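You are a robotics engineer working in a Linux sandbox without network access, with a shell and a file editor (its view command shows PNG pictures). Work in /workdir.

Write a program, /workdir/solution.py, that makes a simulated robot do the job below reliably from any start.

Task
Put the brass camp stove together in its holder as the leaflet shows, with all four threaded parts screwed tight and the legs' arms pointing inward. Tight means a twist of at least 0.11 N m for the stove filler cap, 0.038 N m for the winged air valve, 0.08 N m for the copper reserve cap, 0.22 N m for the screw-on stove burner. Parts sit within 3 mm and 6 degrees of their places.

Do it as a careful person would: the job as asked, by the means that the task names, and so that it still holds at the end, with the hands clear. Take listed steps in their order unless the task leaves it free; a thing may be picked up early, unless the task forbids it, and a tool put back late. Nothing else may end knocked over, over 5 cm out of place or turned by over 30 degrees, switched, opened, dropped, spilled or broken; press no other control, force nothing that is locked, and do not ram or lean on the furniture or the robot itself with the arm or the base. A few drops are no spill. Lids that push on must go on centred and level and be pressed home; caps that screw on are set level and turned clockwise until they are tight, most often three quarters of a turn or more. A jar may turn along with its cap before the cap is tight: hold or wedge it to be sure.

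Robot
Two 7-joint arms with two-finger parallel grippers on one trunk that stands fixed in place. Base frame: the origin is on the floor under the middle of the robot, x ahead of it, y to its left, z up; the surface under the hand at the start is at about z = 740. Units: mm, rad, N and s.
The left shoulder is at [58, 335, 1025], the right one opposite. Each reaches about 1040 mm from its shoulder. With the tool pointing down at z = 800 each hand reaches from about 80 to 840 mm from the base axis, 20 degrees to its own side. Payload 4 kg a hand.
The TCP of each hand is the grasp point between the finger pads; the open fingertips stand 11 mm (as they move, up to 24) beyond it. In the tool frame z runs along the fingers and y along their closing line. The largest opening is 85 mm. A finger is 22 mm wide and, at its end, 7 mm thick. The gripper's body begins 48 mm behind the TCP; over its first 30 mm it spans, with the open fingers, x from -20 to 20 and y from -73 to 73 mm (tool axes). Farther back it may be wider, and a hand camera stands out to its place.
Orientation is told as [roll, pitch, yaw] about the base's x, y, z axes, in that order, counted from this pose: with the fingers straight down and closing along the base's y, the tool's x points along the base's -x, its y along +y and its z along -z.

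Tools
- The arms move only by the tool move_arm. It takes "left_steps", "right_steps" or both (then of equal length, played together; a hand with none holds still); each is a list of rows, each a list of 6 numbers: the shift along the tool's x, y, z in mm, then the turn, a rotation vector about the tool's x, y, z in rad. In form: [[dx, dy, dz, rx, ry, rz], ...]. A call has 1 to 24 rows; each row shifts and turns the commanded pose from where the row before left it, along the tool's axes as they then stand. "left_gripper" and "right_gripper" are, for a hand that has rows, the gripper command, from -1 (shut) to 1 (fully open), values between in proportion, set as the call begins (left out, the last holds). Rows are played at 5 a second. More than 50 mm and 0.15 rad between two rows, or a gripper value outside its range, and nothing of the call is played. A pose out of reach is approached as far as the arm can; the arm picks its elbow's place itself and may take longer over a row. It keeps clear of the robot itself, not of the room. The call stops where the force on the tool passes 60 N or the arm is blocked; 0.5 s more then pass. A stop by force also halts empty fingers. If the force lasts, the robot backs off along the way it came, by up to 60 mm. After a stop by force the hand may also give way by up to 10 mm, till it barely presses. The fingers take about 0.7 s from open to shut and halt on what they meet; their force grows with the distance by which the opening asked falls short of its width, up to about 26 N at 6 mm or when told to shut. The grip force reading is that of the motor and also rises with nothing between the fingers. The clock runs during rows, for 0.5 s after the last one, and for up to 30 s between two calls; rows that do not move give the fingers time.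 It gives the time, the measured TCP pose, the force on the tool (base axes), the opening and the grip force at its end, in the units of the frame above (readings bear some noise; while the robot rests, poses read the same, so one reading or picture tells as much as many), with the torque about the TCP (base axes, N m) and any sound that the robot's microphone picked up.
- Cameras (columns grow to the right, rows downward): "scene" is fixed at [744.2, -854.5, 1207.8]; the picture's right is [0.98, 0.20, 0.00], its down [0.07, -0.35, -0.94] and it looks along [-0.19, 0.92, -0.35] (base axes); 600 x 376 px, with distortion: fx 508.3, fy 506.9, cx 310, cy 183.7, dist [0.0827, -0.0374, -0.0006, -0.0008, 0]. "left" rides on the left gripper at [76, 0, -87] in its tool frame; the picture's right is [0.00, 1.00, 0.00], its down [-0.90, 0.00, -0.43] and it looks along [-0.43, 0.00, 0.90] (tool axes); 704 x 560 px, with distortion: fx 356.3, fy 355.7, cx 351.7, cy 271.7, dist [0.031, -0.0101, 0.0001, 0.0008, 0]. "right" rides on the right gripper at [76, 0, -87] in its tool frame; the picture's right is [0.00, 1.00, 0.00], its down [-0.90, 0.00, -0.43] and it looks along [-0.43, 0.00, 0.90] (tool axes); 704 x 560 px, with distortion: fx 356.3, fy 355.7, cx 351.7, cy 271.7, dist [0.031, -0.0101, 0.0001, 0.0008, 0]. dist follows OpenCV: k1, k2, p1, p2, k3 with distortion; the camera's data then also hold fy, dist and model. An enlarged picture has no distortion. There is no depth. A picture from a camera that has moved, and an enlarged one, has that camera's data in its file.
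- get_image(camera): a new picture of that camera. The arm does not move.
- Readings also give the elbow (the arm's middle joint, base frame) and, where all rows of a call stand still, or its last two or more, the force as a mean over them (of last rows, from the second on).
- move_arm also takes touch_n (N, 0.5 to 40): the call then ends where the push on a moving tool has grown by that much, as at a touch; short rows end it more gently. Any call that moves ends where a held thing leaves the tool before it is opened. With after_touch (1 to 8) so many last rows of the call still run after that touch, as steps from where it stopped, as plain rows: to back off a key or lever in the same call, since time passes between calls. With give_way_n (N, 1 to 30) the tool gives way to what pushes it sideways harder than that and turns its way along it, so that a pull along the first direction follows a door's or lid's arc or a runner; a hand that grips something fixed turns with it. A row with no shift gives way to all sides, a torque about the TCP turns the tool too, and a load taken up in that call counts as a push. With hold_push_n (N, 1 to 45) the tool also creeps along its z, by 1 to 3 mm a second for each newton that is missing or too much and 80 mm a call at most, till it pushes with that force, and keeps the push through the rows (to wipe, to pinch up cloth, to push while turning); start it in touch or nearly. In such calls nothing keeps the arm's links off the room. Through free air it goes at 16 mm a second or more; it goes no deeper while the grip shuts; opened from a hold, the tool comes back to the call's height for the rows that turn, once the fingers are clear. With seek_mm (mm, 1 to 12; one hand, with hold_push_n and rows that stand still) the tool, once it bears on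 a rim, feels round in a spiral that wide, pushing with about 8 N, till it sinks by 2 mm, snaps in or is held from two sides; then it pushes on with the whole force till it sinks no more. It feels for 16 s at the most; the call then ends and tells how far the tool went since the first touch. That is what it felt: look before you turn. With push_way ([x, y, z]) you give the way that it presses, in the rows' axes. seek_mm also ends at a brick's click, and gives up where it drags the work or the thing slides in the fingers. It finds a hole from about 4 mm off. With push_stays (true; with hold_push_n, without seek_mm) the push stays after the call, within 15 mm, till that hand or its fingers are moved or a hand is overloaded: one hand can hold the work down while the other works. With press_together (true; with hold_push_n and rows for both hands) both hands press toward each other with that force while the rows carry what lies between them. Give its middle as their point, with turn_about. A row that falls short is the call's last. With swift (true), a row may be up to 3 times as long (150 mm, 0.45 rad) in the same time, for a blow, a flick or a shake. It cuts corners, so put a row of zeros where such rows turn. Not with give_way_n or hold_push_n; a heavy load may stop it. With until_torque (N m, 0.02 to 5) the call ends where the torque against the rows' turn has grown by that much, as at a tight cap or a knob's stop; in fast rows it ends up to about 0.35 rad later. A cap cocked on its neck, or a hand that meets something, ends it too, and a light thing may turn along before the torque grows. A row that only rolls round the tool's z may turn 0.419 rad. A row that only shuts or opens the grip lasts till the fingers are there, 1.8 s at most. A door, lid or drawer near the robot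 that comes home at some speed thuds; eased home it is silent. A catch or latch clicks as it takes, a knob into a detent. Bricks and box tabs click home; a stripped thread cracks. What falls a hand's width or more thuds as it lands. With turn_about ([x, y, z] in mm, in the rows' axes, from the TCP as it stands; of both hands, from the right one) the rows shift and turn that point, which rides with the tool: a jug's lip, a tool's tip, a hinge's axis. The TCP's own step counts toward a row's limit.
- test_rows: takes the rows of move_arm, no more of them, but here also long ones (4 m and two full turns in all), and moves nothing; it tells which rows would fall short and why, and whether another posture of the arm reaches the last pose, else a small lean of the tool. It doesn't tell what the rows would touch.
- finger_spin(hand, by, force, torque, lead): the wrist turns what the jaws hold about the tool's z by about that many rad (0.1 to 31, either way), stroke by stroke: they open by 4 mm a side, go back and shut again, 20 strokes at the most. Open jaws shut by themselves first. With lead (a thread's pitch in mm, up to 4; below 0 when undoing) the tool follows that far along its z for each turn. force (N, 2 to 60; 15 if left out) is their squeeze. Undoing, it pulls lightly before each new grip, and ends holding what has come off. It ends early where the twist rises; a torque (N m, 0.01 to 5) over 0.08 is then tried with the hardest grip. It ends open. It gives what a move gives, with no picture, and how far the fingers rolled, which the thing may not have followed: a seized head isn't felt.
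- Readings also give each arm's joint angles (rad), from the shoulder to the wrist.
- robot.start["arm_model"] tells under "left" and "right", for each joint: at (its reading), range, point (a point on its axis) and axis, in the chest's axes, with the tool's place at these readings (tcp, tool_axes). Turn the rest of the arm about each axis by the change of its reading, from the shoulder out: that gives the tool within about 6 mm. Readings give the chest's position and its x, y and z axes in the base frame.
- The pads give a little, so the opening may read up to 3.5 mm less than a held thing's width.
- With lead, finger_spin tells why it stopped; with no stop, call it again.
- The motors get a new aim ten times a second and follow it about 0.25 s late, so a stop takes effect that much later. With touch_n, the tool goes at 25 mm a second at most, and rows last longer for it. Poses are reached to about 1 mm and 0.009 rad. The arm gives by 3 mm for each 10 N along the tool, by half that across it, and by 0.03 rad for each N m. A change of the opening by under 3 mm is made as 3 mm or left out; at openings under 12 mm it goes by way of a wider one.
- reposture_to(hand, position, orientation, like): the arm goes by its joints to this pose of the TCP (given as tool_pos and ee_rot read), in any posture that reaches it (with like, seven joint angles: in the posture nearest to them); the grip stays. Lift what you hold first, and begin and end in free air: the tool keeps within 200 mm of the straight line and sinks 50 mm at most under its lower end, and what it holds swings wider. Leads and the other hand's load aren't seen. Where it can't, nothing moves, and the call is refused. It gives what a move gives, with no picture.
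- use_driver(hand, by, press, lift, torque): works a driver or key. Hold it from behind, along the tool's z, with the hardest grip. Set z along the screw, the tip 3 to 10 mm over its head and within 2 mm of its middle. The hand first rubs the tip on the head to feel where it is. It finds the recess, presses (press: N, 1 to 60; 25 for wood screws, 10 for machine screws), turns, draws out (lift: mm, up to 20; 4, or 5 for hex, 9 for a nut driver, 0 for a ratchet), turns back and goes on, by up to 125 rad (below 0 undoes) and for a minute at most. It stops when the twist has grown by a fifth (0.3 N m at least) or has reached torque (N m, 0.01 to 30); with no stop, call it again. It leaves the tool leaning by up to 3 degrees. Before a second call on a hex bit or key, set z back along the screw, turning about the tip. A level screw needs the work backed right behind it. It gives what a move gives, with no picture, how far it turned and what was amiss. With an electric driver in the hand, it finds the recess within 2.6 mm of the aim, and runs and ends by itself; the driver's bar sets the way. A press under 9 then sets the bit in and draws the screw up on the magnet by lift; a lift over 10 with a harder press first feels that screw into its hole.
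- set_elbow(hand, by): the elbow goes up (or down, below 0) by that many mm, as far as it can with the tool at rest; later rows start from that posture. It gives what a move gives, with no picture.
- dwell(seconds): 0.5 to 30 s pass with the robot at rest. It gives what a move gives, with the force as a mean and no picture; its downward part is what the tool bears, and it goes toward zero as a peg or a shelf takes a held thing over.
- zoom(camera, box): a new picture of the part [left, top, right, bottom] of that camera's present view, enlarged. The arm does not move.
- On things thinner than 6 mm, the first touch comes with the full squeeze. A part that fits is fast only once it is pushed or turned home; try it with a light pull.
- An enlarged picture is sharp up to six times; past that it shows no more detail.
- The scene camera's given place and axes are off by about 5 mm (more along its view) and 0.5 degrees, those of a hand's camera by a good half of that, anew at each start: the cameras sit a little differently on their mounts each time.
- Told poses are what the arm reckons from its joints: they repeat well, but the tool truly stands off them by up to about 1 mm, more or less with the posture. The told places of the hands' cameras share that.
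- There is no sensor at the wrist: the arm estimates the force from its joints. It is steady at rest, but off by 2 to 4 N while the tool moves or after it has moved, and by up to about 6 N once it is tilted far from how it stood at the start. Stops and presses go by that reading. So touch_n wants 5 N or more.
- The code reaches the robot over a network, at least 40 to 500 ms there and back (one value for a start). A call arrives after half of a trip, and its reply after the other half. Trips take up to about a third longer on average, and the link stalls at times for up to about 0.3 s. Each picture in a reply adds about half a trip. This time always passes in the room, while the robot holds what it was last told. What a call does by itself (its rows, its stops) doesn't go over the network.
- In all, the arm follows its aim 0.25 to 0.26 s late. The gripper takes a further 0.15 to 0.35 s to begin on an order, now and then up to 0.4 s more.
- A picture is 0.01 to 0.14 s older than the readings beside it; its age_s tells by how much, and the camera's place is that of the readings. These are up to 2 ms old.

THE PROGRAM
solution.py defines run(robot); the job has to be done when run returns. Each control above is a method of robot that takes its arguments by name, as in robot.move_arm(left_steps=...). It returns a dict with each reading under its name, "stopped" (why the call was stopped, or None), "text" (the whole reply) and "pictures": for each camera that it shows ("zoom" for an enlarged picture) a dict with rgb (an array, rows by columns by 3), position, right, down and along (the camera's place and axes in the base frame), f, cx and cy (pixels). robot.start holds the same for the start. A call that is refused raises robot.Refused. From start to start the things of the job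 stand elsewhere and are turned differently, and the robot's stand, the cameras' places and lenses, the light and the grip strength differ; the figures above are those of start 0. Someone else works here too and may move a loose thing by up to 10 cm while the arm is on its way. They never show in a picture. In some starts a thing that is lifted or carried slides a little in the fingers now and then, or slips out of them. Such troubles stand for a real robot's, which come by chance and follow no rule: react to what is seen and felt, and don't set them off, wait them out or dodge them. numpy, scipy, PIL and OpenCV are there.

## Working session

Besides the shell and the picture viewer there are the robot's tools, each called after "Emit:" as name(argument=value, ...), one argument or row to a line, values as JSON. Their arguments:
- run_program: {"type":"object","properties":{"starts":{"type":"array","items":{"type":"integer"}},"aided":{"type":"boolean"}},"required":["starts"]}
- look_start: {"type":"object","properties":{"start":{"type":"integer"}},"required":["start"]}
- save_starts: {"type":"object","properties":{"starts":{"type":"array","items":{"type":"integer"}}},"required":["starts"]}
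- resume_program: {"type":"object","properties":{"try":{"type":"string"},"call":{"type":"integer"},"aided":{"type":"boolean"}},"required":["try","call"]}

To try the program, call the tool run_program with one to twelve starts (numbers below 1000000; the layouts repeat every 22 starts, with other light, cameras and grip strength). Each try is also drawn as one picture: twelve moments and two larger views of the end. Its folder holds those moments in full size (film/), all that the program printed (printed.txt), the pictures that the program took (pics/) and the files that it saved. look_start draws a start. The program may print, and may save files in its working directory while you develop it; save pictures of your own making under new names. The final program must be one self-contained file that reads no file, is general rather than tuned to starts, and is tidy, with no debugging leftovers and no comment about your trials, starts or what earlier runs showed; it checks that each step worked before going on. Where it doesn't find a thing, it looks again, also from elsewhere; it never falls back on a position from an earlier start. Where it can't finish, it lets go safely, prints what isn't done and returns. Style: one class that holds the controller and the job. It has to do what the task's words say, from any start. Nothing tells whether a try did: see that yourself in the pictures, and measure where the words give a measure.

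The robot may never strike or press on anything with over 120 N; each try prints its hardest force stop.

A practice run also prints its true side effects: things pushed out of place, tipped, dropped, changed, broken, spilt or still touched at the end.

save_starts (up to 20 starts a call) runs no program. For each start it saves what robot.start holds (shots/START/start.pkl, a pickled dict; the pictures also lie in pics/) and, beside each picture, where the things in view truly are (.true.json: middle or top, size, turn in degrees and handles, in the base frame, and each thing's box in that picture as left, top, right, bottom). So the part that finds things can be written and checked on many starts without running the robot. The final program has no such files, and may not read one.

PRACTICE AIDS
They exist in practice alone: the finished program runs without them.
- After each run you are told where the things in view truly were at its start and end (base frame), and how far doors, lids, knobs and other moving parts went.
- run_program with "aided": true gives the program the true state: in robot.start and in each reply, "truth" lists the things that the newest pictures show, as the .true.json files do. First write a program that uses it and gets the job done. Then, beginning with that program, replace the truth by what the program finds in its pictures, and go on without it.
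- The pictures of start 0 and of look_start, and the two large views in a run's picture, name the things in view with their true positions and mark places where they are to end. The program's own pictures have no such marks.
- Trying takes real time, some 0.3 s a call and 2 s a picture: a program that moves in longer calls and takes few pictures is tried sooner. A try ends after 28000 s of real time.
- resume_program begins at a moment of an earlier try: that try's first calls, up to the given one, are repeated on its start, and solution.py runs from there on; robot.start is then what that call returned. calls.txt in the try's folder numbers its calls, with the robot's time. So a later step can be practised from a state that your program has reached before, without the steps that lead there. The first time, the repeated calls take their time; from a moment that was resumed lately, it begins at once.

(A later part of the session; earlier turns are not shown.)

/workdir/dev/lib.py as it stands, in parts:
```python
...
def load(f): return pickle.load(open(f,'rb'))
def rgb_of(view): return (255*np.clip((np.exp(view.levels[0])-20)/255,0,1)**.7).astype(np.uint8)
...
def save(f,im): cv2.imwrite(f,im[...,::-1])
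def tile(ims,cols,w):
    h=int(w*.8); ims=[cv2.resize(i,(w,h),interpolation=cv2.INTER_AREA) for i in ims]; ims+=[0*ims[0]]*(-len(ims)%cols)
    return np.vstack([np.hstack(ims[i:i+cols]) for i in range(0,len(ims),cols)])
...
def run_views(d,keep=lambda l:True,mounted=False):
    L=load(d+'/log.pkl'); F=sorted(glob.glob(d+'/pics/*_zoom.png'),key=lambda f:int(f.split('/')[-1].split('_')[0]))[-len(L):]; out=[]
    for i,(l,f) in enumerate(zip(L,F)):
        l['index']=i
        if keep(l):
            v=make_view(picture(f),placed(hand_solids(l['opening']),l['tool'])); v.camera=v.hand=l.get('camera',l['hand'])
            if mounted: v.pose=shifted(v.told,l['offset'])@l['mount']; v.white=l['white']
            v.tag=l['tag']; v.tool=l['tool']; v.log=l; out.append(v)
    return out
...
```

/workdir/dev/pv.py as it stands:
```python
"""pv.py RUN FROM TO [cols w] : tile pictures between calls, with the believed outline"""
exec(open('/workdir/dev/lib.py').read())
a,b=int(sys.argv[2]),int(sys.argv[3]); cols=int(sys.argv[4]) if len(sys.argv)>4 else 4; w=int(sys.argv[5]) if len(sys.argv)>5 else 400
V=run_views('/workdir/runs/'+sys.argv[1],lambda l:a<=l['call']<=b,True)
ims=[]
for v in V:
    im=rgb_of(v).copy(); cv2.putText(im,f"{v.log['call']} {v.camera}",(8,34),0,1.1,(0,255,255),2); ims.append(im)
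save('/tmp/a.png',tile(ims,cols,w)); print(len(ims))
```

View /tmp/a.png

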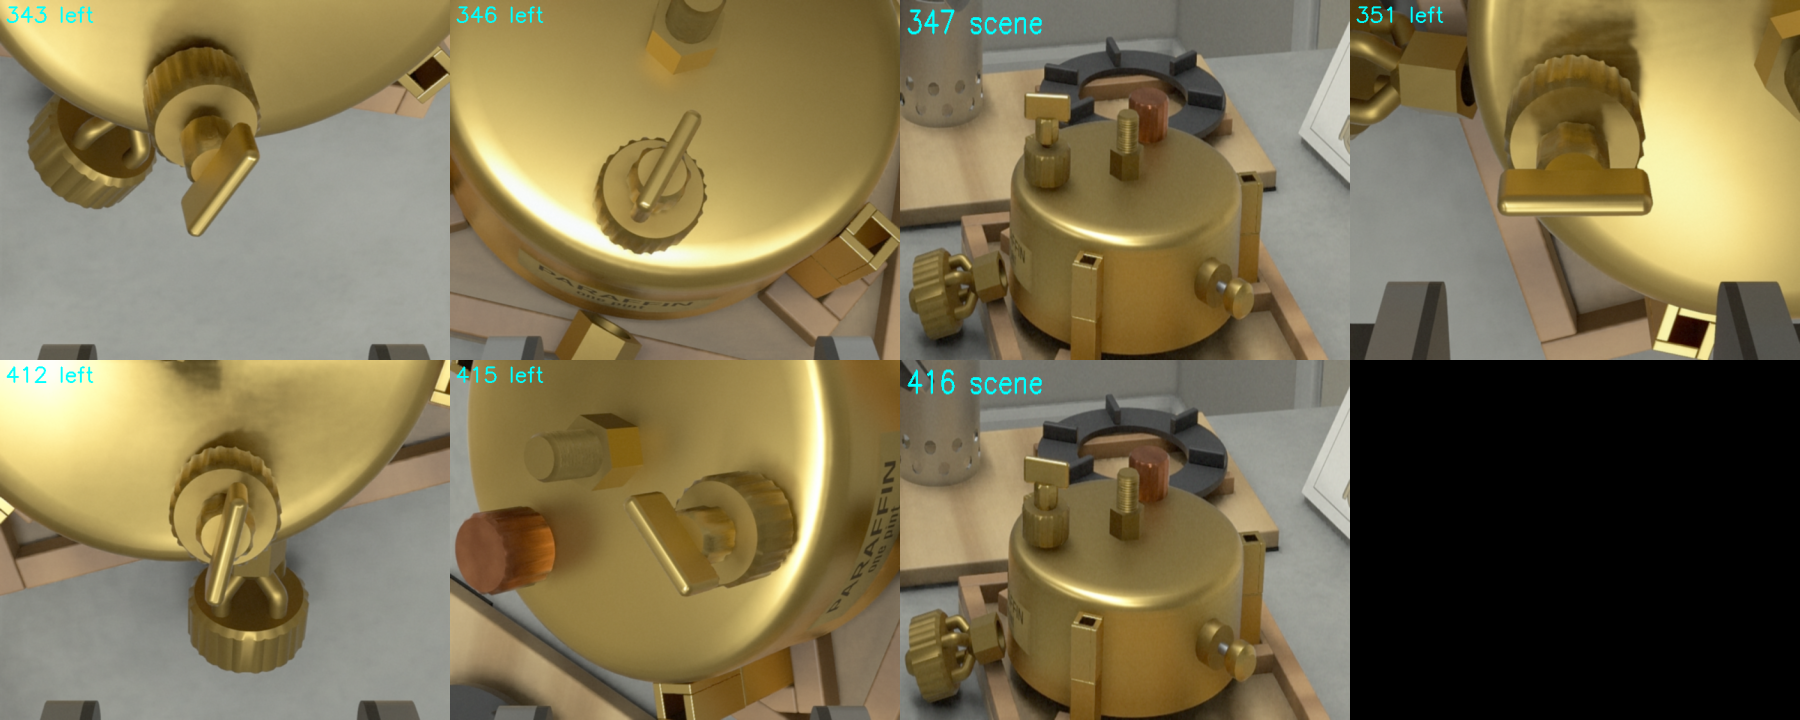

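```bash
cd /workdir; python3 dev/pv.py 024_start6 436 490 4 450; awk '$1>=416 && $1<=490' runs/024_start6/log.txt | grep body;  dev/lg 024_start6 516 832 | grep -E 'found|Setb|WEAK'
```

```text
11
 416   715  body [-0.1  0.5 -0.3] 0.1 0.67 704
 440   756  body [-0.4 -1.1  3.3] 2.7 0.25 733
 457   785  body [-2.5 -5.   2. ] -1.3 0.32 674
 471   802  body [0.4 1.3 0.9] 0.5 0.31 705
 488   825  body [-1.2 -1.3 -0.1] -0.9 0.32 663
 516   862  found l [598.5  89.6 833.5] tilt 5.2 misfit [4.  0.8 5.2 0. ] [2, 0.67, 0.73, 0.92]
 547   900  found l [598.   89.2 833.7] tilt 5.4 misfit [4.7 0.5 5.4 0. ] [2, 0.69, 0.75, 0.88]
 578   940  found l [596.4  86.4 833.6] tilt 5.6 misfit [4.9 0.9 5.6 0. ] [2, 0.67, 0.73, 0.88]
 609   980  found l [595.7  85.5 833.8] tilt 5.4 misfit [4.5 0.5 5.4 0. ] [2, 0.67, 0.73, 0.89]
 640  1020  found l [594.2  86.  833.8] tilt 5.4 misfit [4.3 0.6 5.4 0. ] [2, 0.68, 0.74, 0.88]
 671  1059  found l [593.1  86.2 833.8] tilt 5.6 misfit [4.5 0.9 5.6 0. ] [2, 0.69, 0.75, 0.88]
 702  1099  found l [592.3  86.4 833.8] tilt 5.4 misfit [4.6 0.5 5.4 0. ] [2, 0.67, 0.73, 0.89]
 733  1138  found l [591.1  85.9 833.6] tilt 5.6 misfit [4.5 0.4 5.6 0. ] [2, 0.66, 0.72, 0.9]
 764  1178  found l [588.9  85.2 833.9] tilt 5.6 misfit [3.6 0.6 5.6 0. ] [2, 0.7, 0.77, 0.91]
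 794  1218  found l [588.   84.8 833.9] tilt 5.6 misfit [3.8 1.1 5.6 0. ] [2, 0.7, 0.76, 0.92]
Setback with the spirit cup: the fingers met something on the way to it.
 810  1241  found l [588.1  84.7 833.9] tilt 5.8 misfit [4.4 0.8 5.8 0. ] [3, 0.51, 0.54, 0.93, 'unsure']
```

View /tmp/a.png

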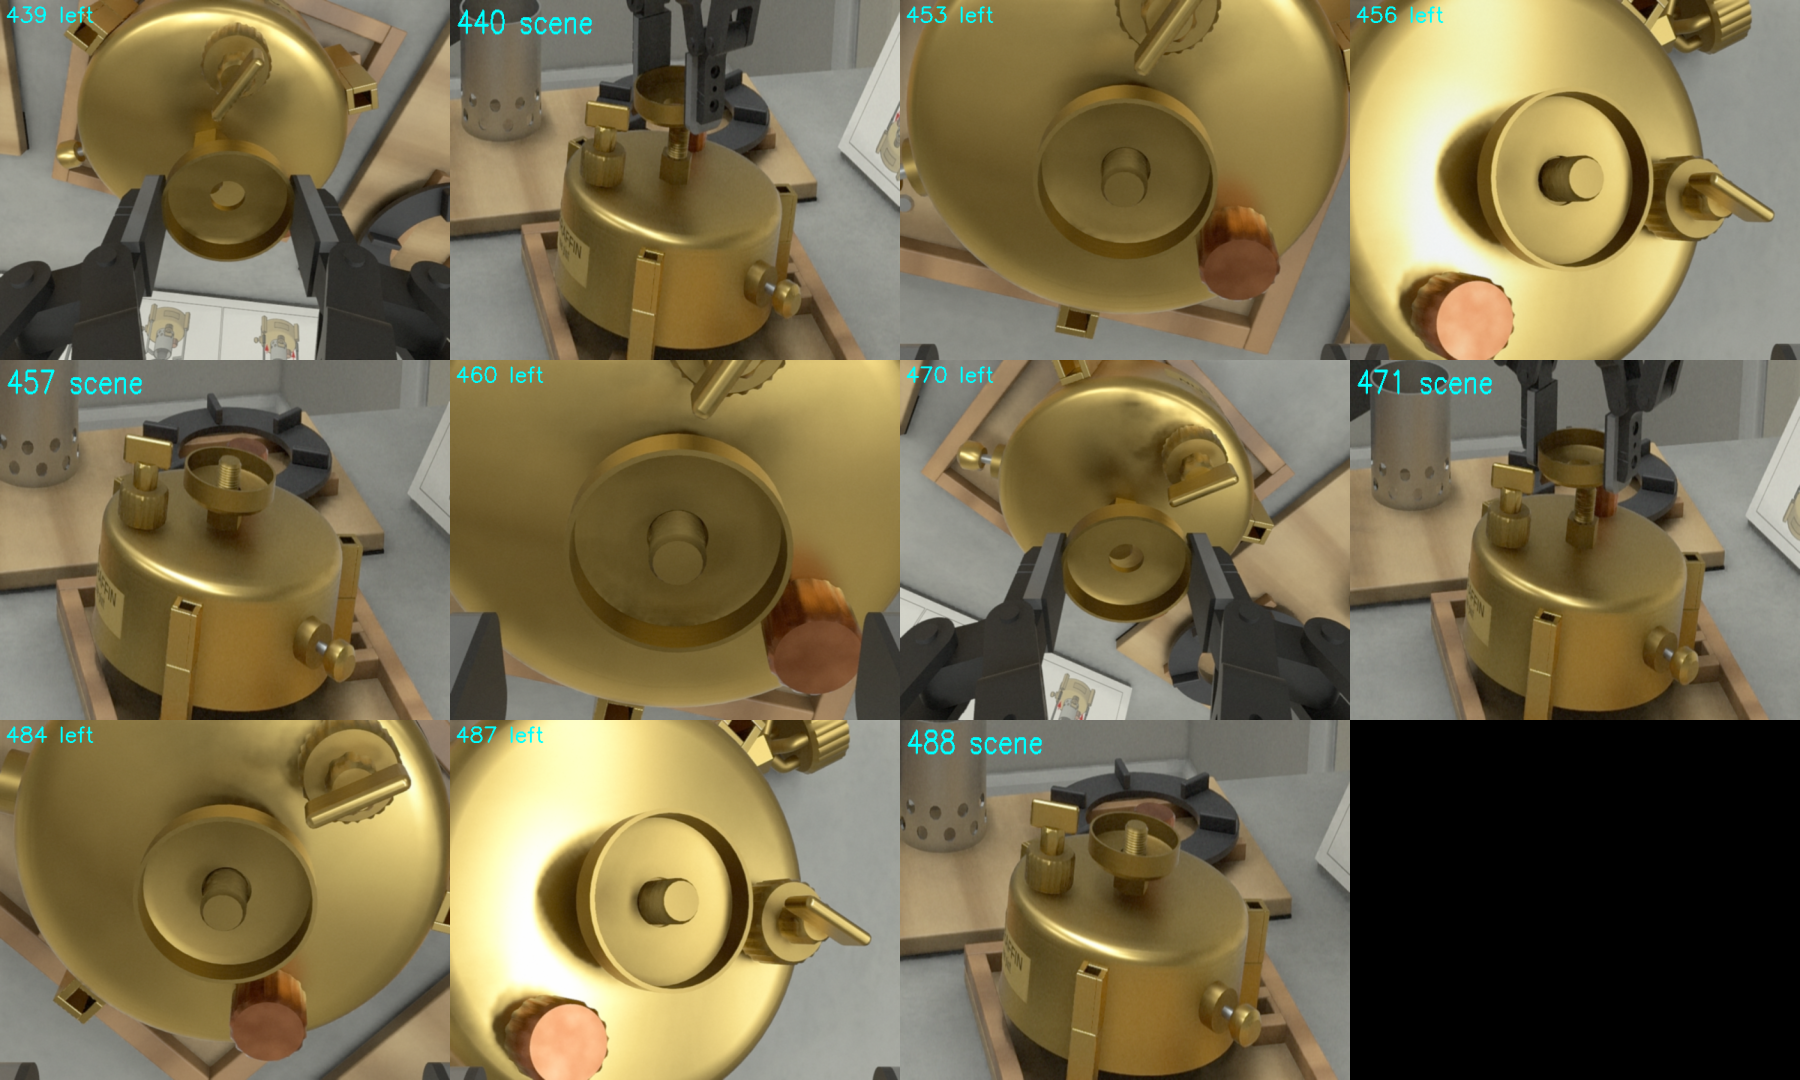

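```bash
cd /workdir; dev/lg 024_start6 0 84; dev/lg 024_start6 422 440; sed -n 428,440p runs/024_start6/calls.txt | tr '\n' ';'; python3 dev/pv.py 024_start6 59 84 4 450
```

```text
large brass [603.6  95.5] -45 0.48
large paper [829.2 297.3] -35 0.32
  44    83 cal right [601.2  92.6 749. ] [-2.7  1.5  0.1] [ 0.1 -0.3 -0. ] [5.  5.  4.9]
  58   112 cal left [602.   91.9 749. ] [-1.7 -2.1 -0.8] [ 0.1 -0.1 -0. ] [4.9 4.9 4.9]
  59   112 cal scene [ 2.9 11.  -7.5] [ 0.7  0.7 -0.5]
large wood [441.3 206.4] -44 0.69
large wood [738.9 -86.6] 147 0.73
hunt pot ring [([503, 271, 768], 0.4), ([243, 202, 748], 0.04)]
hunt burner [([427, 1, 757], 0.32), ([527, 30, 772], 0.22)]
hunt spirit cup [([529, 35, 775], 0.24), ([701, 138, 746], 0.23)]
hunt filler cap [([702, 150, 752], 0.6), ([526, 14, 757], 0.25)]
hunt reserve cap [([729, 29, 762], 0.51)]
hunt air valve [([563, -45, 747], 0.59), ([523, 32, 748], 0.27)]
hunt outer flame cap [([779, -143, 765], 0.54), ([217, 168, 792], 0.33)]
hunt windshield [([388, 209, 787], 0.54), ([272, 134, 781], 0.3)]
hunt inner flame cap [([826, -114, 750], 0.55), ([220, 168, 754], 0.28)]
  59   112 == spirit cup real 746
  68   157  WEAK l [533.5  25.2 771.9] tilt 46.3 moved 17 [3, 0.23, 0.25, 0.69, 'unsure']
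  78   180  WEAK l [697.8 136.5 746.7] tilt 83.7 moved 4 [3, 0.11, 0.21, 0.27, 'unsure']
  84   191  found l [430.5   1.1 739.6] tilt 0.1 moved 1 [2, 0.61, 0.67, 0.62]
  84   191 == filler cap real 826
 422   725  found l [430.3   1.2 739.8] tilt 0.2 moved 0 [2, 0.69, 0.76, 0.64]
 422   725  plan l seat cost 12 w 48 gap 6 lean 0/0 tip [ 0.  -0.   1.2] 2s
 431   736  reach: part moved [-0.1 -0.   0.2] err [-0.1  0.  -0.3]
 433   739  picked 48.1
 434   741 UNWIND None [0.702, 0.808, 0.536, 1.215, -0.452, 1.229, 1.909]
 440   756  held [ 0.5 -0.3  0.1] [ 0.9 -2.2  0.1] 0.65 408
428 733.5 s move_arm;429 734.3 s move_arm;430 735.1 s move_arm;431 735.9 s move_arm;432 737.9 s move_arm;433 739.3 s move_arm;434 741.0 s move_arm;435 742.4 s move_arm;436 751.0 s reposture_to;437 755.1 s move_arm;438 756.2 s dwell;439 756.4 s zoom;440 756.5 s zoom;9
```

View /tmp/a.png

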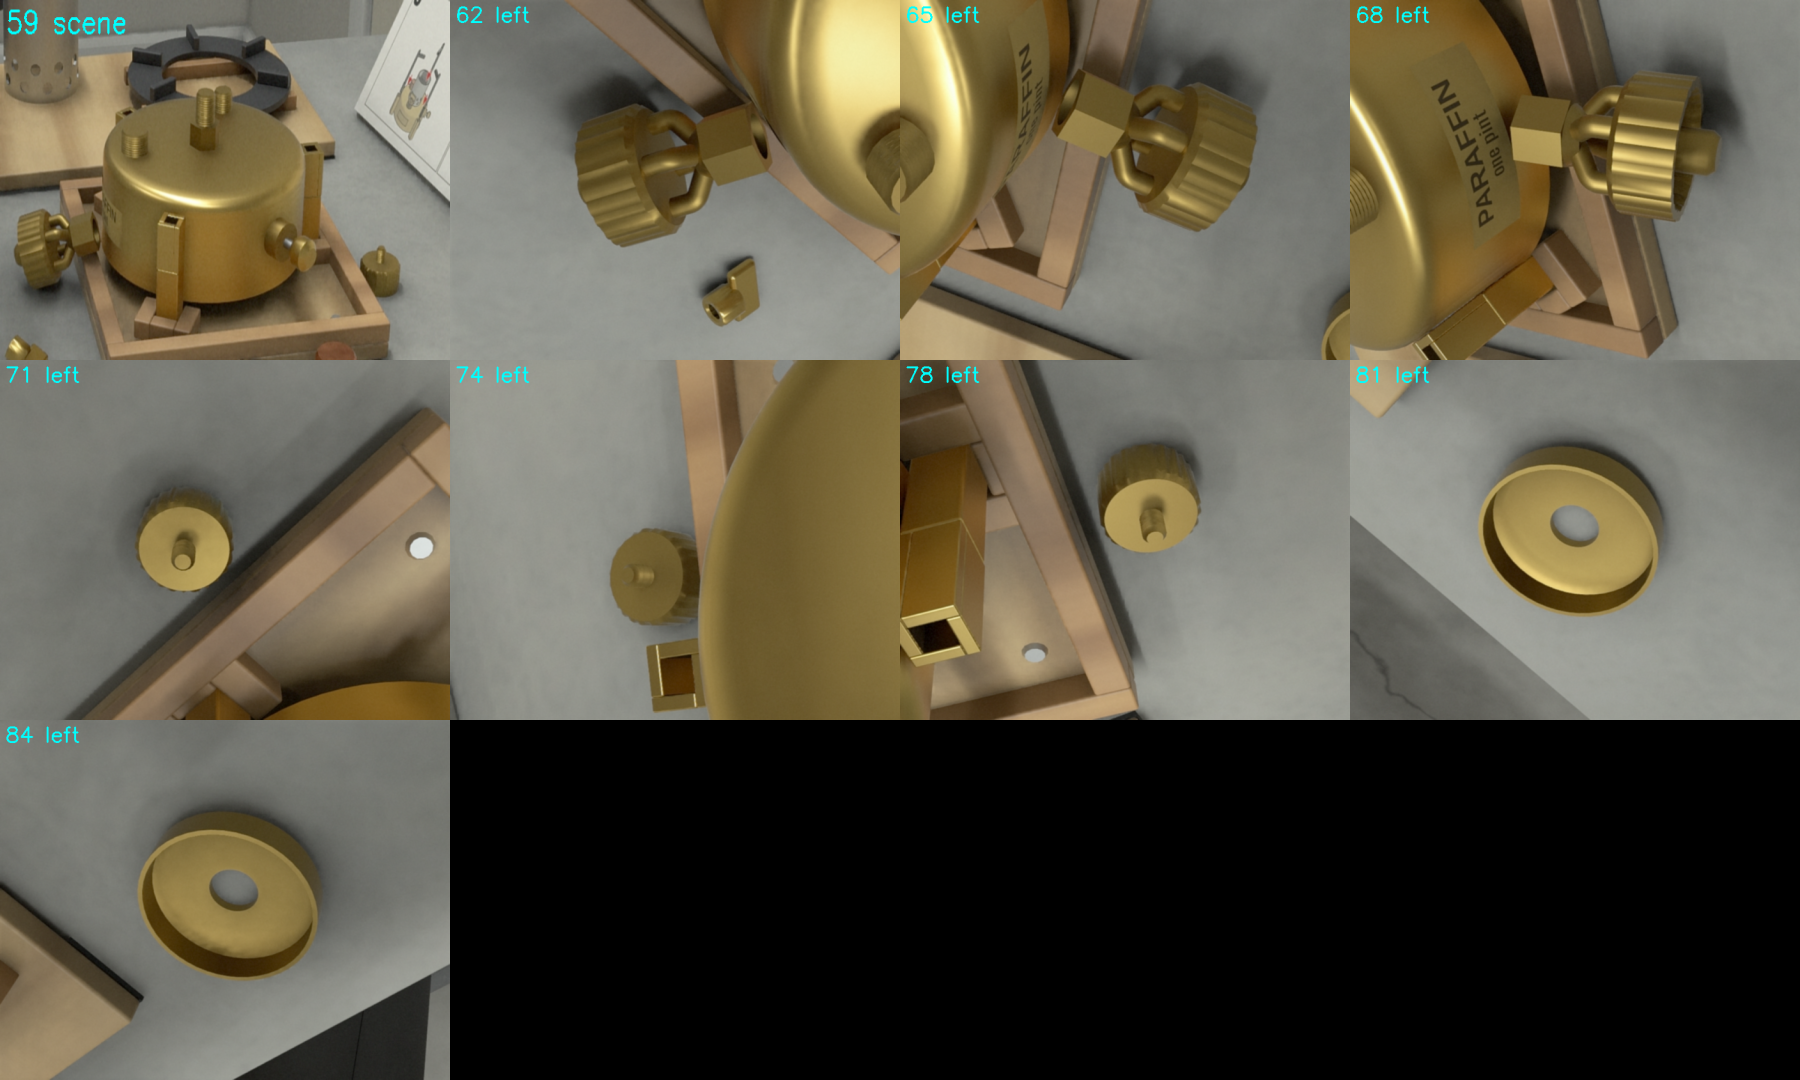

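```bash
cd /workdir; cat > /tmp/a5.py <<'E'
exec(open('/workdir/dev/lib.py').read())
ims=[]
for s in (3,4,7,8,11,12,13,14):
    d=f'/workdir/runs/024_start{s}'; L=load(d+'/log.pkl'); last=[l['call'] for l in L if l['camera']!='scene'][-2:]
    for v in run_views(d,lambda l:l['call'] in last,True):
        im=rgb_of(v).copy(); cv2.putText(im,f"s{s} {v.log['call']} {v.camera}",(8,34),0,1.1,(0,255,255),2); ims.append(im)
save('/tmp/a.png',tile(ims,4,450))
E
python3 /tmp/a5.py; for s in 3 4 7 8 11 12 13 14; do echo s$s; grep -E 'found|WEAK' runs/024_start$s/log.txt | tail -1; done
```

```text
s3
 392   741  found r [502.6 -23.7 761.3] tilt 178.9 moved 0 [2, 0.65, 0.71, 0.84]
s4
 330   617  found l [593.3 -81.4 751.4] tilt 114.3 moved 0 [2, 0.68, 0.74, 0.84]
s7
 462   925  found r [ 684.9 -145.6  752.3] tilt 113.6 moved 2 [2, 0.59, 0.64, 0.8]
s8
 540   987  found r [427.8 168.1 741.9] tilt 4.7 moved 0 [3, 0.6, 0.65, 0.64, 'unsure']
s11
 745  1557  found r [ 948.6 -191.4  746.4] tilt 92.9 moved 4 [3, 0.42, 0.56, 0.77]
s12
 592  1222  found r [416.9 -42.7 789.2] tilt 151.8 moved 0 [2, 0.52, 0.58, 0.81]
s13
 716  1249  found r [328.3 113.8 751.9] tilt 0.6 moved 0 [2, 0.7, 0.76, 0.86]
s14
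 218   602  found r [ 696.6 -120.1  751.1] tilt 89.2 moved 0 [2, 0.62, 0.69, 0.94]
```

View /tmp/a.png

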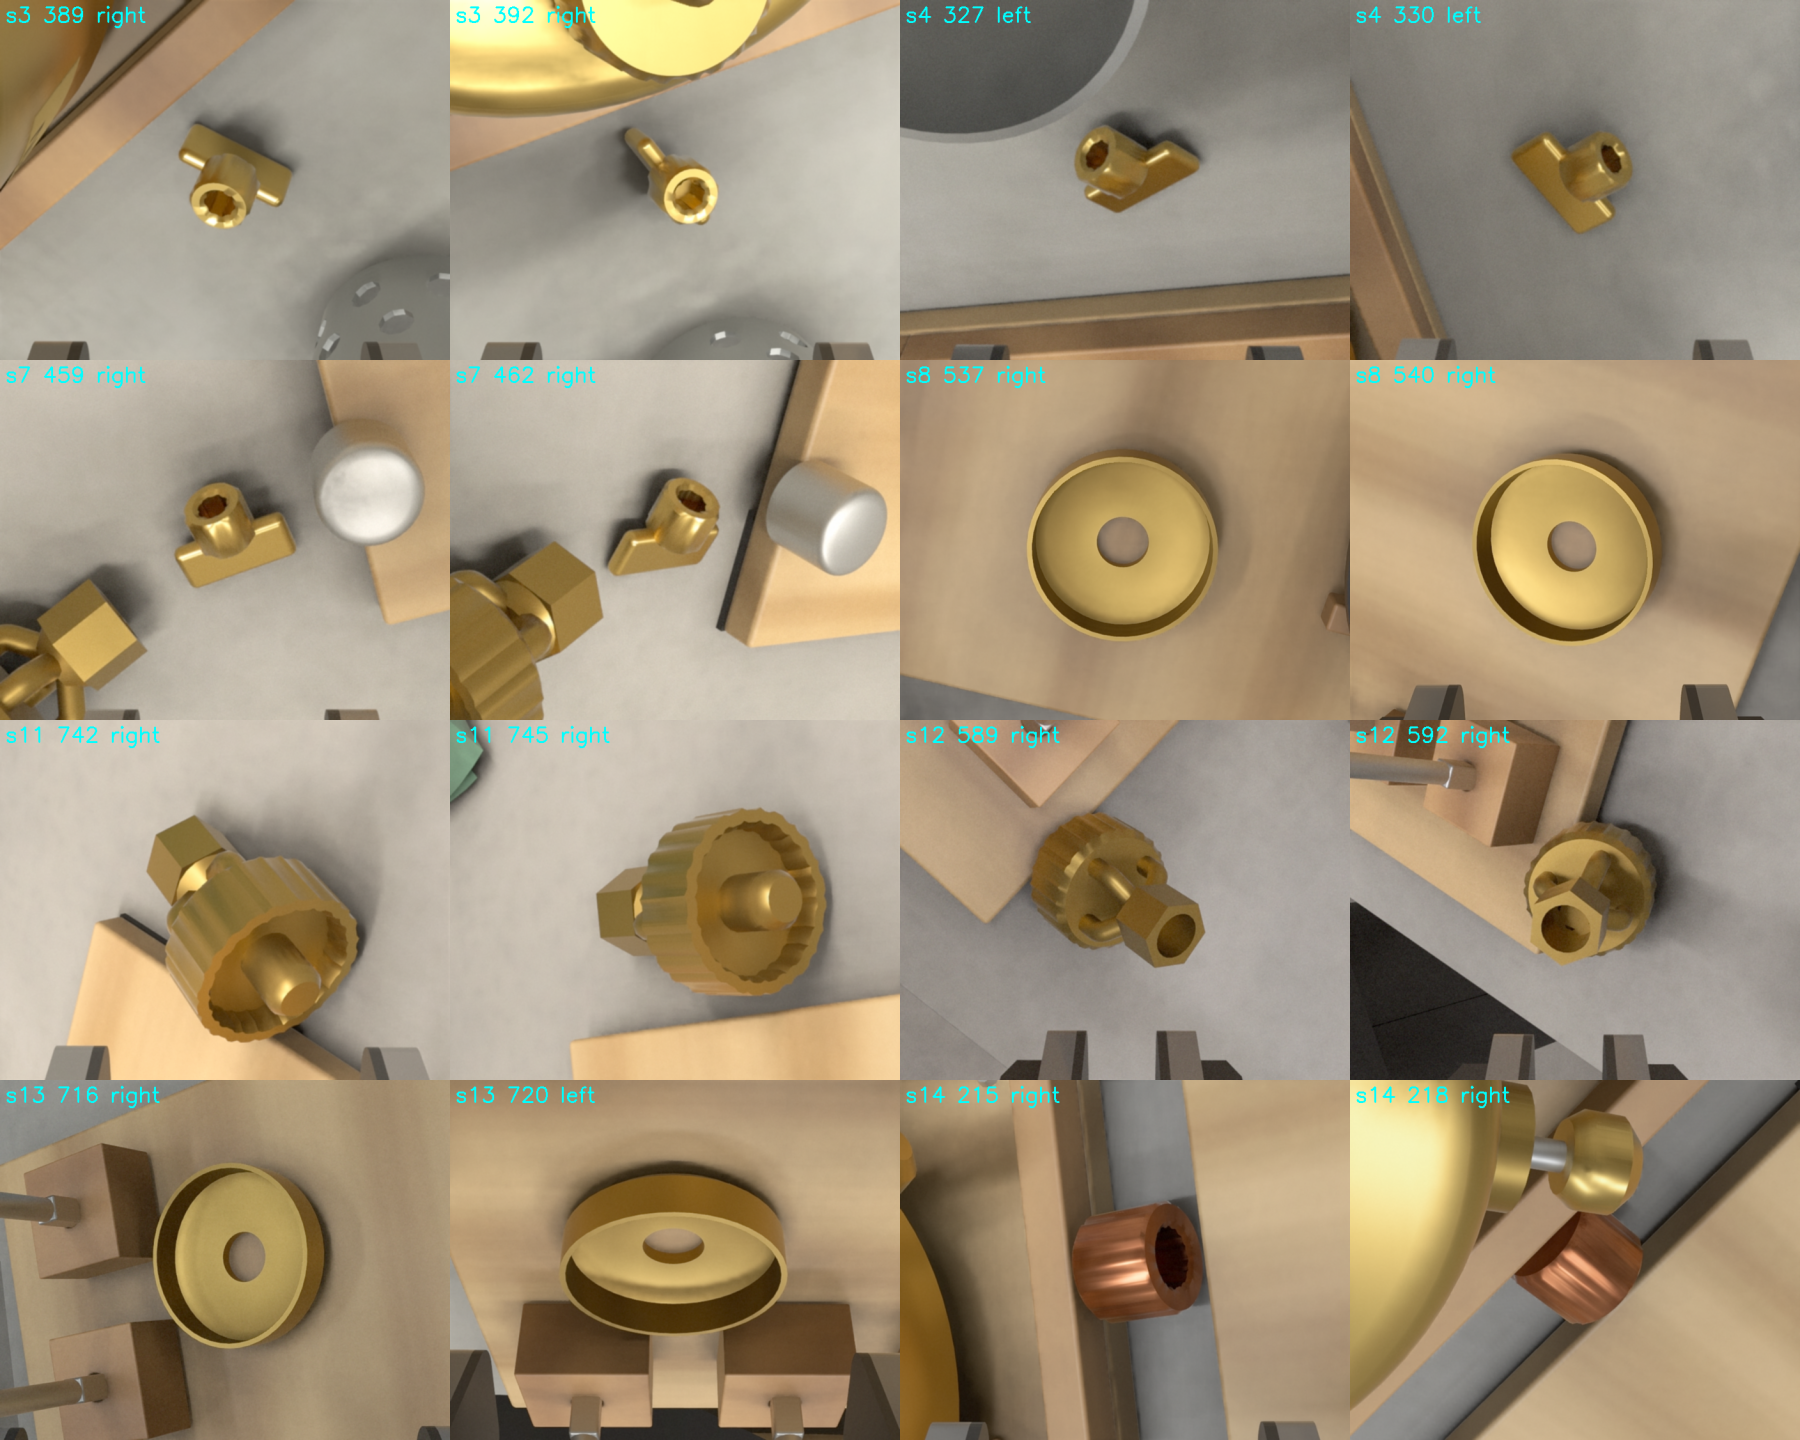

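```bash
cd /workdir; for s in 3 4 5 7 8 9 12 13; do echo "--- s$s"; awk '/== air valve/{f=1} /== spirit cup/{f=0} f' runs/024_start$s/log.txt | grep -v -E ' body \[|==|until=|RECOVER' | cut -c1-140 | awk '/no way/{n++} n<2' | sed 's/the force on the tool ch//'; done
```

```text
--- s3
 305   552  found l [584.4 -98.2 762.4] tilt 113.6 moved 1 [2, 0.7, 0.77, 0.83]
 305   552  plan r seat cost 119 w 25 gap 6 lean 49/65 tip [-0.   2.   6.5] 3s
 316   585  reach: part moved [0.4 0.7 0.4] err [0.1 0.4 0.7]
 317   587    touch=5 [ 568.8 -116.8  775. ] F [-1.   0.4  5.2] Mz 0.08 gap 37.3 
 319   590  picked 24.8
 324   602  held [0.  1.1 1.4] [-0.3  3.7  0.1] 0.62 122
 329   608    touch=5 [538.1   1.6 857. ] F [0.1 1.8 1.7] Mz 0.19 gap 24.8 r6 
 329   608  let go at [ -0.2 -44.9  87.4]
 340   628  WEAK r [534.3  28.2 835.8] tilt 55.6 misfit [ 5.3  3.8 55.6  0. ] [3, 0.26, 0.28, 0.79]
hunt air valve [([501, -23, 750], 0.18), ([635, 170, 751], 0.12)]
 356   664  found r [502.6 -23.3 760.8] tilt 177.4 moved 2 [2, 0.48, 0.53, 0.69]
Setback with the air valve: there is no way to take hold of it.
 362   683  found r [501.6 -22.3 759.7] tilt 177.7 moved 2 [2, 0.53, 0.58, 0.69]
--- s4
 288   531  found l [592.7 -81.6 752.2] tilt 114.6 moved 2 [2, 0.72, 0.79, 0.85]
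Setback with the air valve: there is no way to take hold of it.
 294   544  found l [593.4 -81.4 752. ] tilt 114.3 moved 1 [2, 0.72, 0.79, 0.83]
--- s5
 258   568  found r [ 360.4 -299.3  749.2] tilt 103.3 moved 1 [2, 0.69, 0.77, 0.87]
 258   568  plan l [ 386.  -161.7  762.3] cost 38 w 13 gap 6 lean 25/34 tip [-0.   2.4 -5.3] 7s
 268   594  reach: part moved [-0.3 -0.1 -0.1] err [ 0.6  0.4 -0.8]
 270   598  picked 12.8
 273   602  held [-0.8  0.3  1.1] [ 0.  -1.7  0.3] 0.66 124
 276   609    touch=5 [ 380.9 -154.8  782.5] F [-1.1  0.4  2.6] Mz 0.33 gap 12.8 r10 
 276   609  let go at [151.4 -52.3  12.4]
 284   624  found l [ 385.6 -161.6  763.2] tilt 114.0 moved 2 [2, 0.71, 0.77, 0.87]
 284   624  plan r seat cost 157 w 25 gap 6 lean 24/90 tip [-0.  -2.   6.5] 6s
 285   635 UNWIND None [-0.588, 1.183, -2.25, 1.829, -2.32, -2.051, 3.06]
 297   665  reach: part moved [0.5 0.3 0.4] err [ 0.4 -0.3  0.2]
 298   668    touch=5 [ 376.9 -149.4  777.4] F [ 0.1 -0.7  0.1] Mz 0.24 gap 36.4 r8 
 301   674  picked 24.8
Setback with the air valve: no clear way.
 304   680    touch=5 [ 376.9 -148.6  778.2] F [-0.4 -1.  -0.9] Mz 0.2 gap 24.8 r11 
 304   680  let go at [150.8 -51.   13.6]
 312   692  found r [ 387.  -160.7  762.4] tilt 114.1 moved 0 [2, 0.69, 0.75, 0.85]
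 312   692  plan r seat cost 143 w 25 gap 6 lean 34/80 tip [-0.   0.4  6.3] 6s
 321   718  reach: part moved [ 0.1 -0.2  0.1] err [-0.5  0.6  0.3]
 322   721    touch=5 [ 374.3 -145.9  777.6] F [-0.6  0.   1.5] Mz 0.21 gap 34.7 r8 
 325   726  picked 24.8
 329   733  held [-0.5 -0.   2.7] [ 0.  -3.1  0.2] 0.73 178
 334   742    touch=5 [401.1 -33.1 847. ] F [-1.2  1.6  0.9] Mz 0.14 gap 24.8 r6 
 334   742  let go at [  0.  -45.2  86.1]
 343   755  found r [394.9 -10.  833.6] tilt 0.7 misfit [0.4 2.3 0.7 0. ] [2, 0.6, 0.68, 0.95]
 352   773  reach: part moved [ 0.7 -0.9  0.1] err [ 0.2  0.5 -0.5]
 405   870  tight? True [0.13, 0.1, 0.19, 0.22, 0.3, 0.28, 0.3, 0.51] 11 4.0
 414   882  found r [394.6 -10.3 830.6] tilt 0.4 misfit [ 0.1 -0.7  0.4  0. ] [2, 0.52, 0.58, 0.94]
--- s7
 310   601  found r [ 701.9 -276.   751.9] tilt 115.0 moved 2 [2, 0.55, 0.61, 0.79]
 310   601  plan r seat cost 114 w 25 gap 6 lean 50/65 tip [-0.  -2.   6.5] 3s
 319   620  reach: part moved [0.3 2.2 0.4] err [-0.2 -1.  -0.2]
 320   622    touch=5 [ 698.  -249.5  764.7] F [-0.5  0.7  3.6] Mz 0.15 gap 37.6 r6 
 323   626  picked 25.2
 327   632  held [-6.4 -0.4  9. ] [-0.  -6.6  0.2] 0.72 148
 332   639    touch=5 [674.6  -7.8 851.8] F [ 0.7 -2.9 -0.5] Mz 0.06 gap 25.2 r6 
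 332   639  let go at [ -0.4 -44.5  84.4]
 333   641    right=-0.14185228604923794 [674.6  -7.8 851.8] F [ 0.7 -2.9 -0.8] Mz 0.05 gap 36.8  heard: thud
 343   662  WEAK r [672.4  22.5 835.2] tilt 76.0 misfit [13.3  3.8 76.   0. ] [3, 0.24, 0.26, 0.62]
hunt air valve [([681, -142, 736], 0.45)]
 361   701  WEAK r [ 693.3 -149.7  741.6] tilt 73.0 moved 19 [3, 0.34, 0.37, 0.77]
hunt air valve [([683, -142, 745], 0.29)]
 405   786  found r [ 686.5 -132.9  749.6] tilt 111.6 moved 2 [2, 0.52, 0.57, 0.77]
 405   786  plan r [596.9 -76.4 750.3] cost 17 w 13 gap 6 lean 3/1 tip [-0.   6.5 -2.6] 2s
 414   799  reach: part moved [ 0.6 -1.5  0.1] err [ 0.1 -0.3 -0.4]
 415   800    right=-1.0 [ 689.2 -128.7  768.9] F [0.5 0.8 0.7] Mz -0.05 gap 0.0 r1 the held thing left the 
Setback with the air valve: the fingers did not close on it as they should.
 426   820  found r [ 685.7 -144.9  753.9] tilt 114.4 moved 11 [3, 0.57, 0.61, 0.84]
Setback with the air valve: there is no way to take hold of it.
 432   834  found r [ 684.7 -146.6  752.7] tilt 118.7 moved 2 [2, 0.51, 0.56, 0.83]
--- s8
 317   563  found r [654.9 -65.4 762.5] tilt 113.9 moved 1 [2, 0.74, 0.81, 0.87]
 317   563  plan r [ 561.5 -110.8  750.3] cost 15 w 25 gap 6 lean 1/1 tip [ 0.  -1.8 16.3] 2s
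 326   579  reach: part moved [ 0.1 -0.2  0.1] err [-0.1 -0.9  0.3]
 327   582    touch=5 [668.4 -62.3 775.3] F [0.  1.4 0.9] Mz 0.06 gap 36.0 r8 
 330   586  picked 24.8
 333   592  held [-1.2  0.  -0.6] [-0.   1.3  0.1] 0.74 142
Setback with the air valve: the hand has no room the way it holds it.
 336   603    touch=5 [669.  -63.1 776.1] F [-0.7  1.8 -1. ] Mz 0.06 gap 24.8 r12 
 336   603  let go at [151.3 -74.   13.9]
 344   614  found r [655.7 -65.9 762.3] tilt 113.9 moved 1 [2, 0.7, 0.76, 0.86]
 344   614  plan r [ 561.5 -110.8  750.3] cost 22 w 25 gap 6 lean 1/1 tip [ 0.  -1.8 16.3] 2s
 350   625  reach: part moved [-0.3  0.2  0.2] err [-0.2 -0.2 -0. ]
 351   627    touch=5 [669.4 -62.4 775.6] F [-0.7  0.1  4.1] Mz 0.1 gap 35.2 
 353   630  picked 24.8
 356   636  held [-0.7  0.1  0.4] [-0.   1.2  0.1] 0.77 142
 359   642    touch=5 [ 545.3 -111.   764.4] F [0.7 0.3 1.3] Mz 0.12 gap 24.8 r9 
 359   642  let go at [ 117.3 -171.4    2.1]
 367   652  found r [ 561.9 -110.5  750.4] tilt 113.7 moved 1 [2, 0.71, 0.77, 0.85]
 367   652  plan r seat cost 116 w 25 gap 6 lean 49/65 tip [0.  2.  6.5] 3s
 375   666  reach: part moved [ 0.2 -0.   0. ] err [-0.2 -1.  -0.8]
 376   668    touch=5 [ 537.  -110.1  763.5] F [ 0.2  0.3 -0.1] Mz -0.01 gap 36.0 r7 
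 379   672  picked 24.8
 383   680  held [0.4 0.4 1.1] [-0.2  5.4 -0.1] 0.63 136
 388   686    touch=5 [573.9  39.8 858. ] F [-1.  -1.3 -3.4] Mz -0.22 gap 24.8 r6 
 389   697    hold_=8 seek_=3 [573.5  35.4 844.3] F [ 0.5  2.3 -3.4] Mz -0.07 gap 24.8 r3 it sank and bears again, ince the first touch: [-0
 391   699    touch=5 [573.5  37.2 845.3] F [-0.4  0.5 -1.8] Mz -0.35 gap 24.8 r3 
 391   699  let go at [  0.8 -46.1  76. ]
 400   708  found r [568.2  59.8 834.2] tilt 2.1 misfit [0.3 3.  2.1 0. ] [2, 0.53, 0.6, 0.94]
 409   720  reach: part moved [-0.2 -0.3  0.2] err [-0.5 -0.4  0.4]
 468   813  tight? True [0.01, 0.15, 0.11, 0.21, 0.18, 0.06, 0.29, 0.34] 11 4.4
 477   822  found r [568.6  60.  831. ] tilt 0.6 misfit [ 0.4 -0.4  0.6  0. ] [2, 0.65, 0.72, 0.95]
--- s9
 257   484  found r [ 749.4 -238.8  750.7] tilt 115.2 moved 3 [2, 0.68, 0.74, 0.9]
 257   484  plan r seat cost 137 w 25 gap 3 lean 35/80 tip [-0.  -0.4  6.3] 4s
 266   501  reach: part moved [-0.7  0.6  0.2] err [ 0.2 -0.4 -0.2]
 267   503    touch=5 [ 730.4 -231.6  766.7] F [-0.6 -0.4  0.9] Mz 0.1 gap 30.4 r7 
 270   507  picked 24.9
 274   514  held [-1.1  0.1  2. ] [-0.   3.5  0.9] 0.64 266
 279   521    touch=5 [645.5  34.  847.2] F [-2.5 -2.1  2.8] Mz -0.07 gap 24.9 
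 279   521  let go at [  0.3 -45.1  84.8]
 289   538  found l [639.   60.8 832.8] tilt 4.7 misfit [0.6 2.3 4.7 0. ] [2, 0.5, 0.57, 0.96]
 297   549  reach: part moved [-0.2 -0.5  0.2] err [-0.8  0.3 -0. ]
 373   659  tight? True [0.06, 0.04, 0.1, 0.08, 0.09, 0.11, 0.22, 0.6] 29 4.4
 382   669  found l [638.9  60.1 829.6] tilt 3.3 misfit [ 0.2 -0.5  3.3  0. ] [2, 0.57, 0.63, 0.94]
--- s12
 303   596  found r [ 527.  -158.1  750.8] tilt 114.5 moved 11 [2, 0.53, 0.58, 0.78]
 303   596  plan r [514.4 -50.5 750.3] cost 18 w 13 gap 6 lean 9/9 tip [ 0.  -6.2 -3.4] 9s
 313   624  reach: part moved [-2.  -1.8  0.1] err [-0.1 -0.2 -0.6]
 315   628  picked 12.9
 318   634  held [ 0.2 -0.8 -0.1] [ 0.1  1.  -0.6] 0.73 132
 321   640    touch=5 [516.3 -51.  771.1] F [-0.2  0.6  2.4] Mz -0.01 gap 12.9 r10 
 321   640  let go at [  -7.5 -113.     2.5]
 332   662  found r [513.9 -52.6 750.8] tilt 113.7 moved 1 [3, 0.5, 0.53, 0.77]
 332   662  plan r seat cost 129 w 25 gap 6 lean 34/80 tip [-0.  -0.4  6.3] 3s
 341   689  reach: part moved [0.3 2.9 0.4] err [ 0.1  0.5 -0. ]
 342   691    touch=5 [495.1 -49.7 766.2] F [-1.1  1.3  3. ] Mz -0.15 gap 36.7 r8 
 345   695  picked 24.9
 349   702  held [-0.4 -0.   0.2] [-0.1  2.3  0.1] 0.69 138
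 354   709    touch=5 [575.1 -32.7 850.4] F [-0.8  1.   3.6] Mz -0.05 gap 24.9 r6 
 355   726    hold_=8 seek_=3 [574.5 -33.4 846.4] F [-1.2  0.3 10.5] Mz -0.2 gap 24.9  ince the first touch: [-1.0, -0.1, -1.2]
 357   728    touch=5 [575.7 -33.4 846.7] F [2.1 0.9 9.7] Mz -0.25 gap 24.9 
 357   728  let go at [  0.  -44.2  84.5]
 366   739  found r [570.2 -10.9 834.1] tilt 0.8 misfit [0.7 2.5 0.8 0. ] [2, 0.52, 0.58, 0.93]
 375   752  reach: part moved [-0.5  0.1  0.1] err [-0.1 -0.3  0.7]
 423   821  tight? False [0.05, 0.06, 0.09, 0.15, 0.09, 0.09, 0.05, -0.07] 20 3.9
 461   873  tight? False [0.12, 0.17, 0.13, 0.19, 0.22, 0.21, 0.26, 0.25] 20 3.9
 479   897  tight? True [0.04, 0.1, 0.05, 0.14, 0.15, 0.16, 0.14, 0.46] 9 3.9
 488   907  found r [568.9 -10.1 830.8] tilt 0.3 misfit [ 0.1 -0.4  0.3  0. ] [2, 0.6, 0.67, 0.91]
--- s13
 451   760  found r [ 516.9 -208.6  750.2] tilt 113.8 moved 3 [2, 0.73, 0.8, 0.86]
 451   760  plan r seat cost 139 w 25 gap 6 lean 29/85 tip [0.  1.2 6.4] 5s
 460   778  reach: part moved [-0.2 -0.1 -0. ] err [-0.2 -0.2  0. ]
 461   780    touch=5 [ 500.2 -212.9  764.8] F [-0.5 -1.2  4.3] Mz 0.02 gap 37.2 
 463   783  picked 25.2
Setback with the air valve: no clear way.
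 466   788    touch=5 [ 499.6 -211.9  765.8] F [ 0.3 -0.3  0.5] Mz -0.05 gap 25.2 r9 
 466   788  let go at [ 155.1 -218.2    1.2]
 474   799  found r [ 516.8 -208.6  750.6] tilt 114.5 moved 1 [2, 0.69, 0.75, 0.86]
 474   799  plan r seat cost 145 w 25 gap 6 lean 30/85 tip [0.  1.2 6.4] 7s
 482   812  reach: part moved [-0.1 -0.3 -0. ] err [-0.4 -0.2 -0.1]
 483   814    touch=5 [ 499.9 -213.6  765.3] F [-0.2 -1.9  4.8] Mz -0.09 gap 35.2 
 485   816  picked 25.2
 490   826  held [ 1.1 -0.5 -1.2] [-0.1 -2.9 -0.4] 0.72 216
 495   831    touch=5 [526.6   5.6 849.1] F [ 1.9 -1.9 -1.1] Mz 0.36 gap 25.2 r4 
 496   848    hold_=8 seek_=3 [524.    1.2 844. ] F [3.  1.1 5.8] Mz 0.2 gap 25.2  ince the first touch: [-2.7, -4.2, -4.6]
 498   851    touch=5 [526.3   3.6 844.9] F [ 1.5 -0.9  1.8] Mz 0.29 gap 25.2 r2 
 498   851  let go at [  1.5 -46.5  84.6]
 501   857 UNWIND None [3.061, -1.168, 1.738, 1.023, 0.761, 1.546, -2.009]
 511   883  found r [531.8  23.3 833.6] tilt 0.9 misfit [0.1 2.4 0.9 0. ] [2, 0.54, 0.61, 0.95]
 519   893  reach: part moved [ 0.3 -0.6  0.2] err [-0.6 -0.1 -0.5]
 577   981  tight? True [-0.01, 0.0, 0.0, 0.0, 0.01, 0.01, 0.12, 0.38] 12 4.5
 586   992  found r [533.1  23.4 830.6] tilt 0.8 misfit [ 0.3 -0.6  0.8  0. ] [2, 0.66, 0.74, 0.92]
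```

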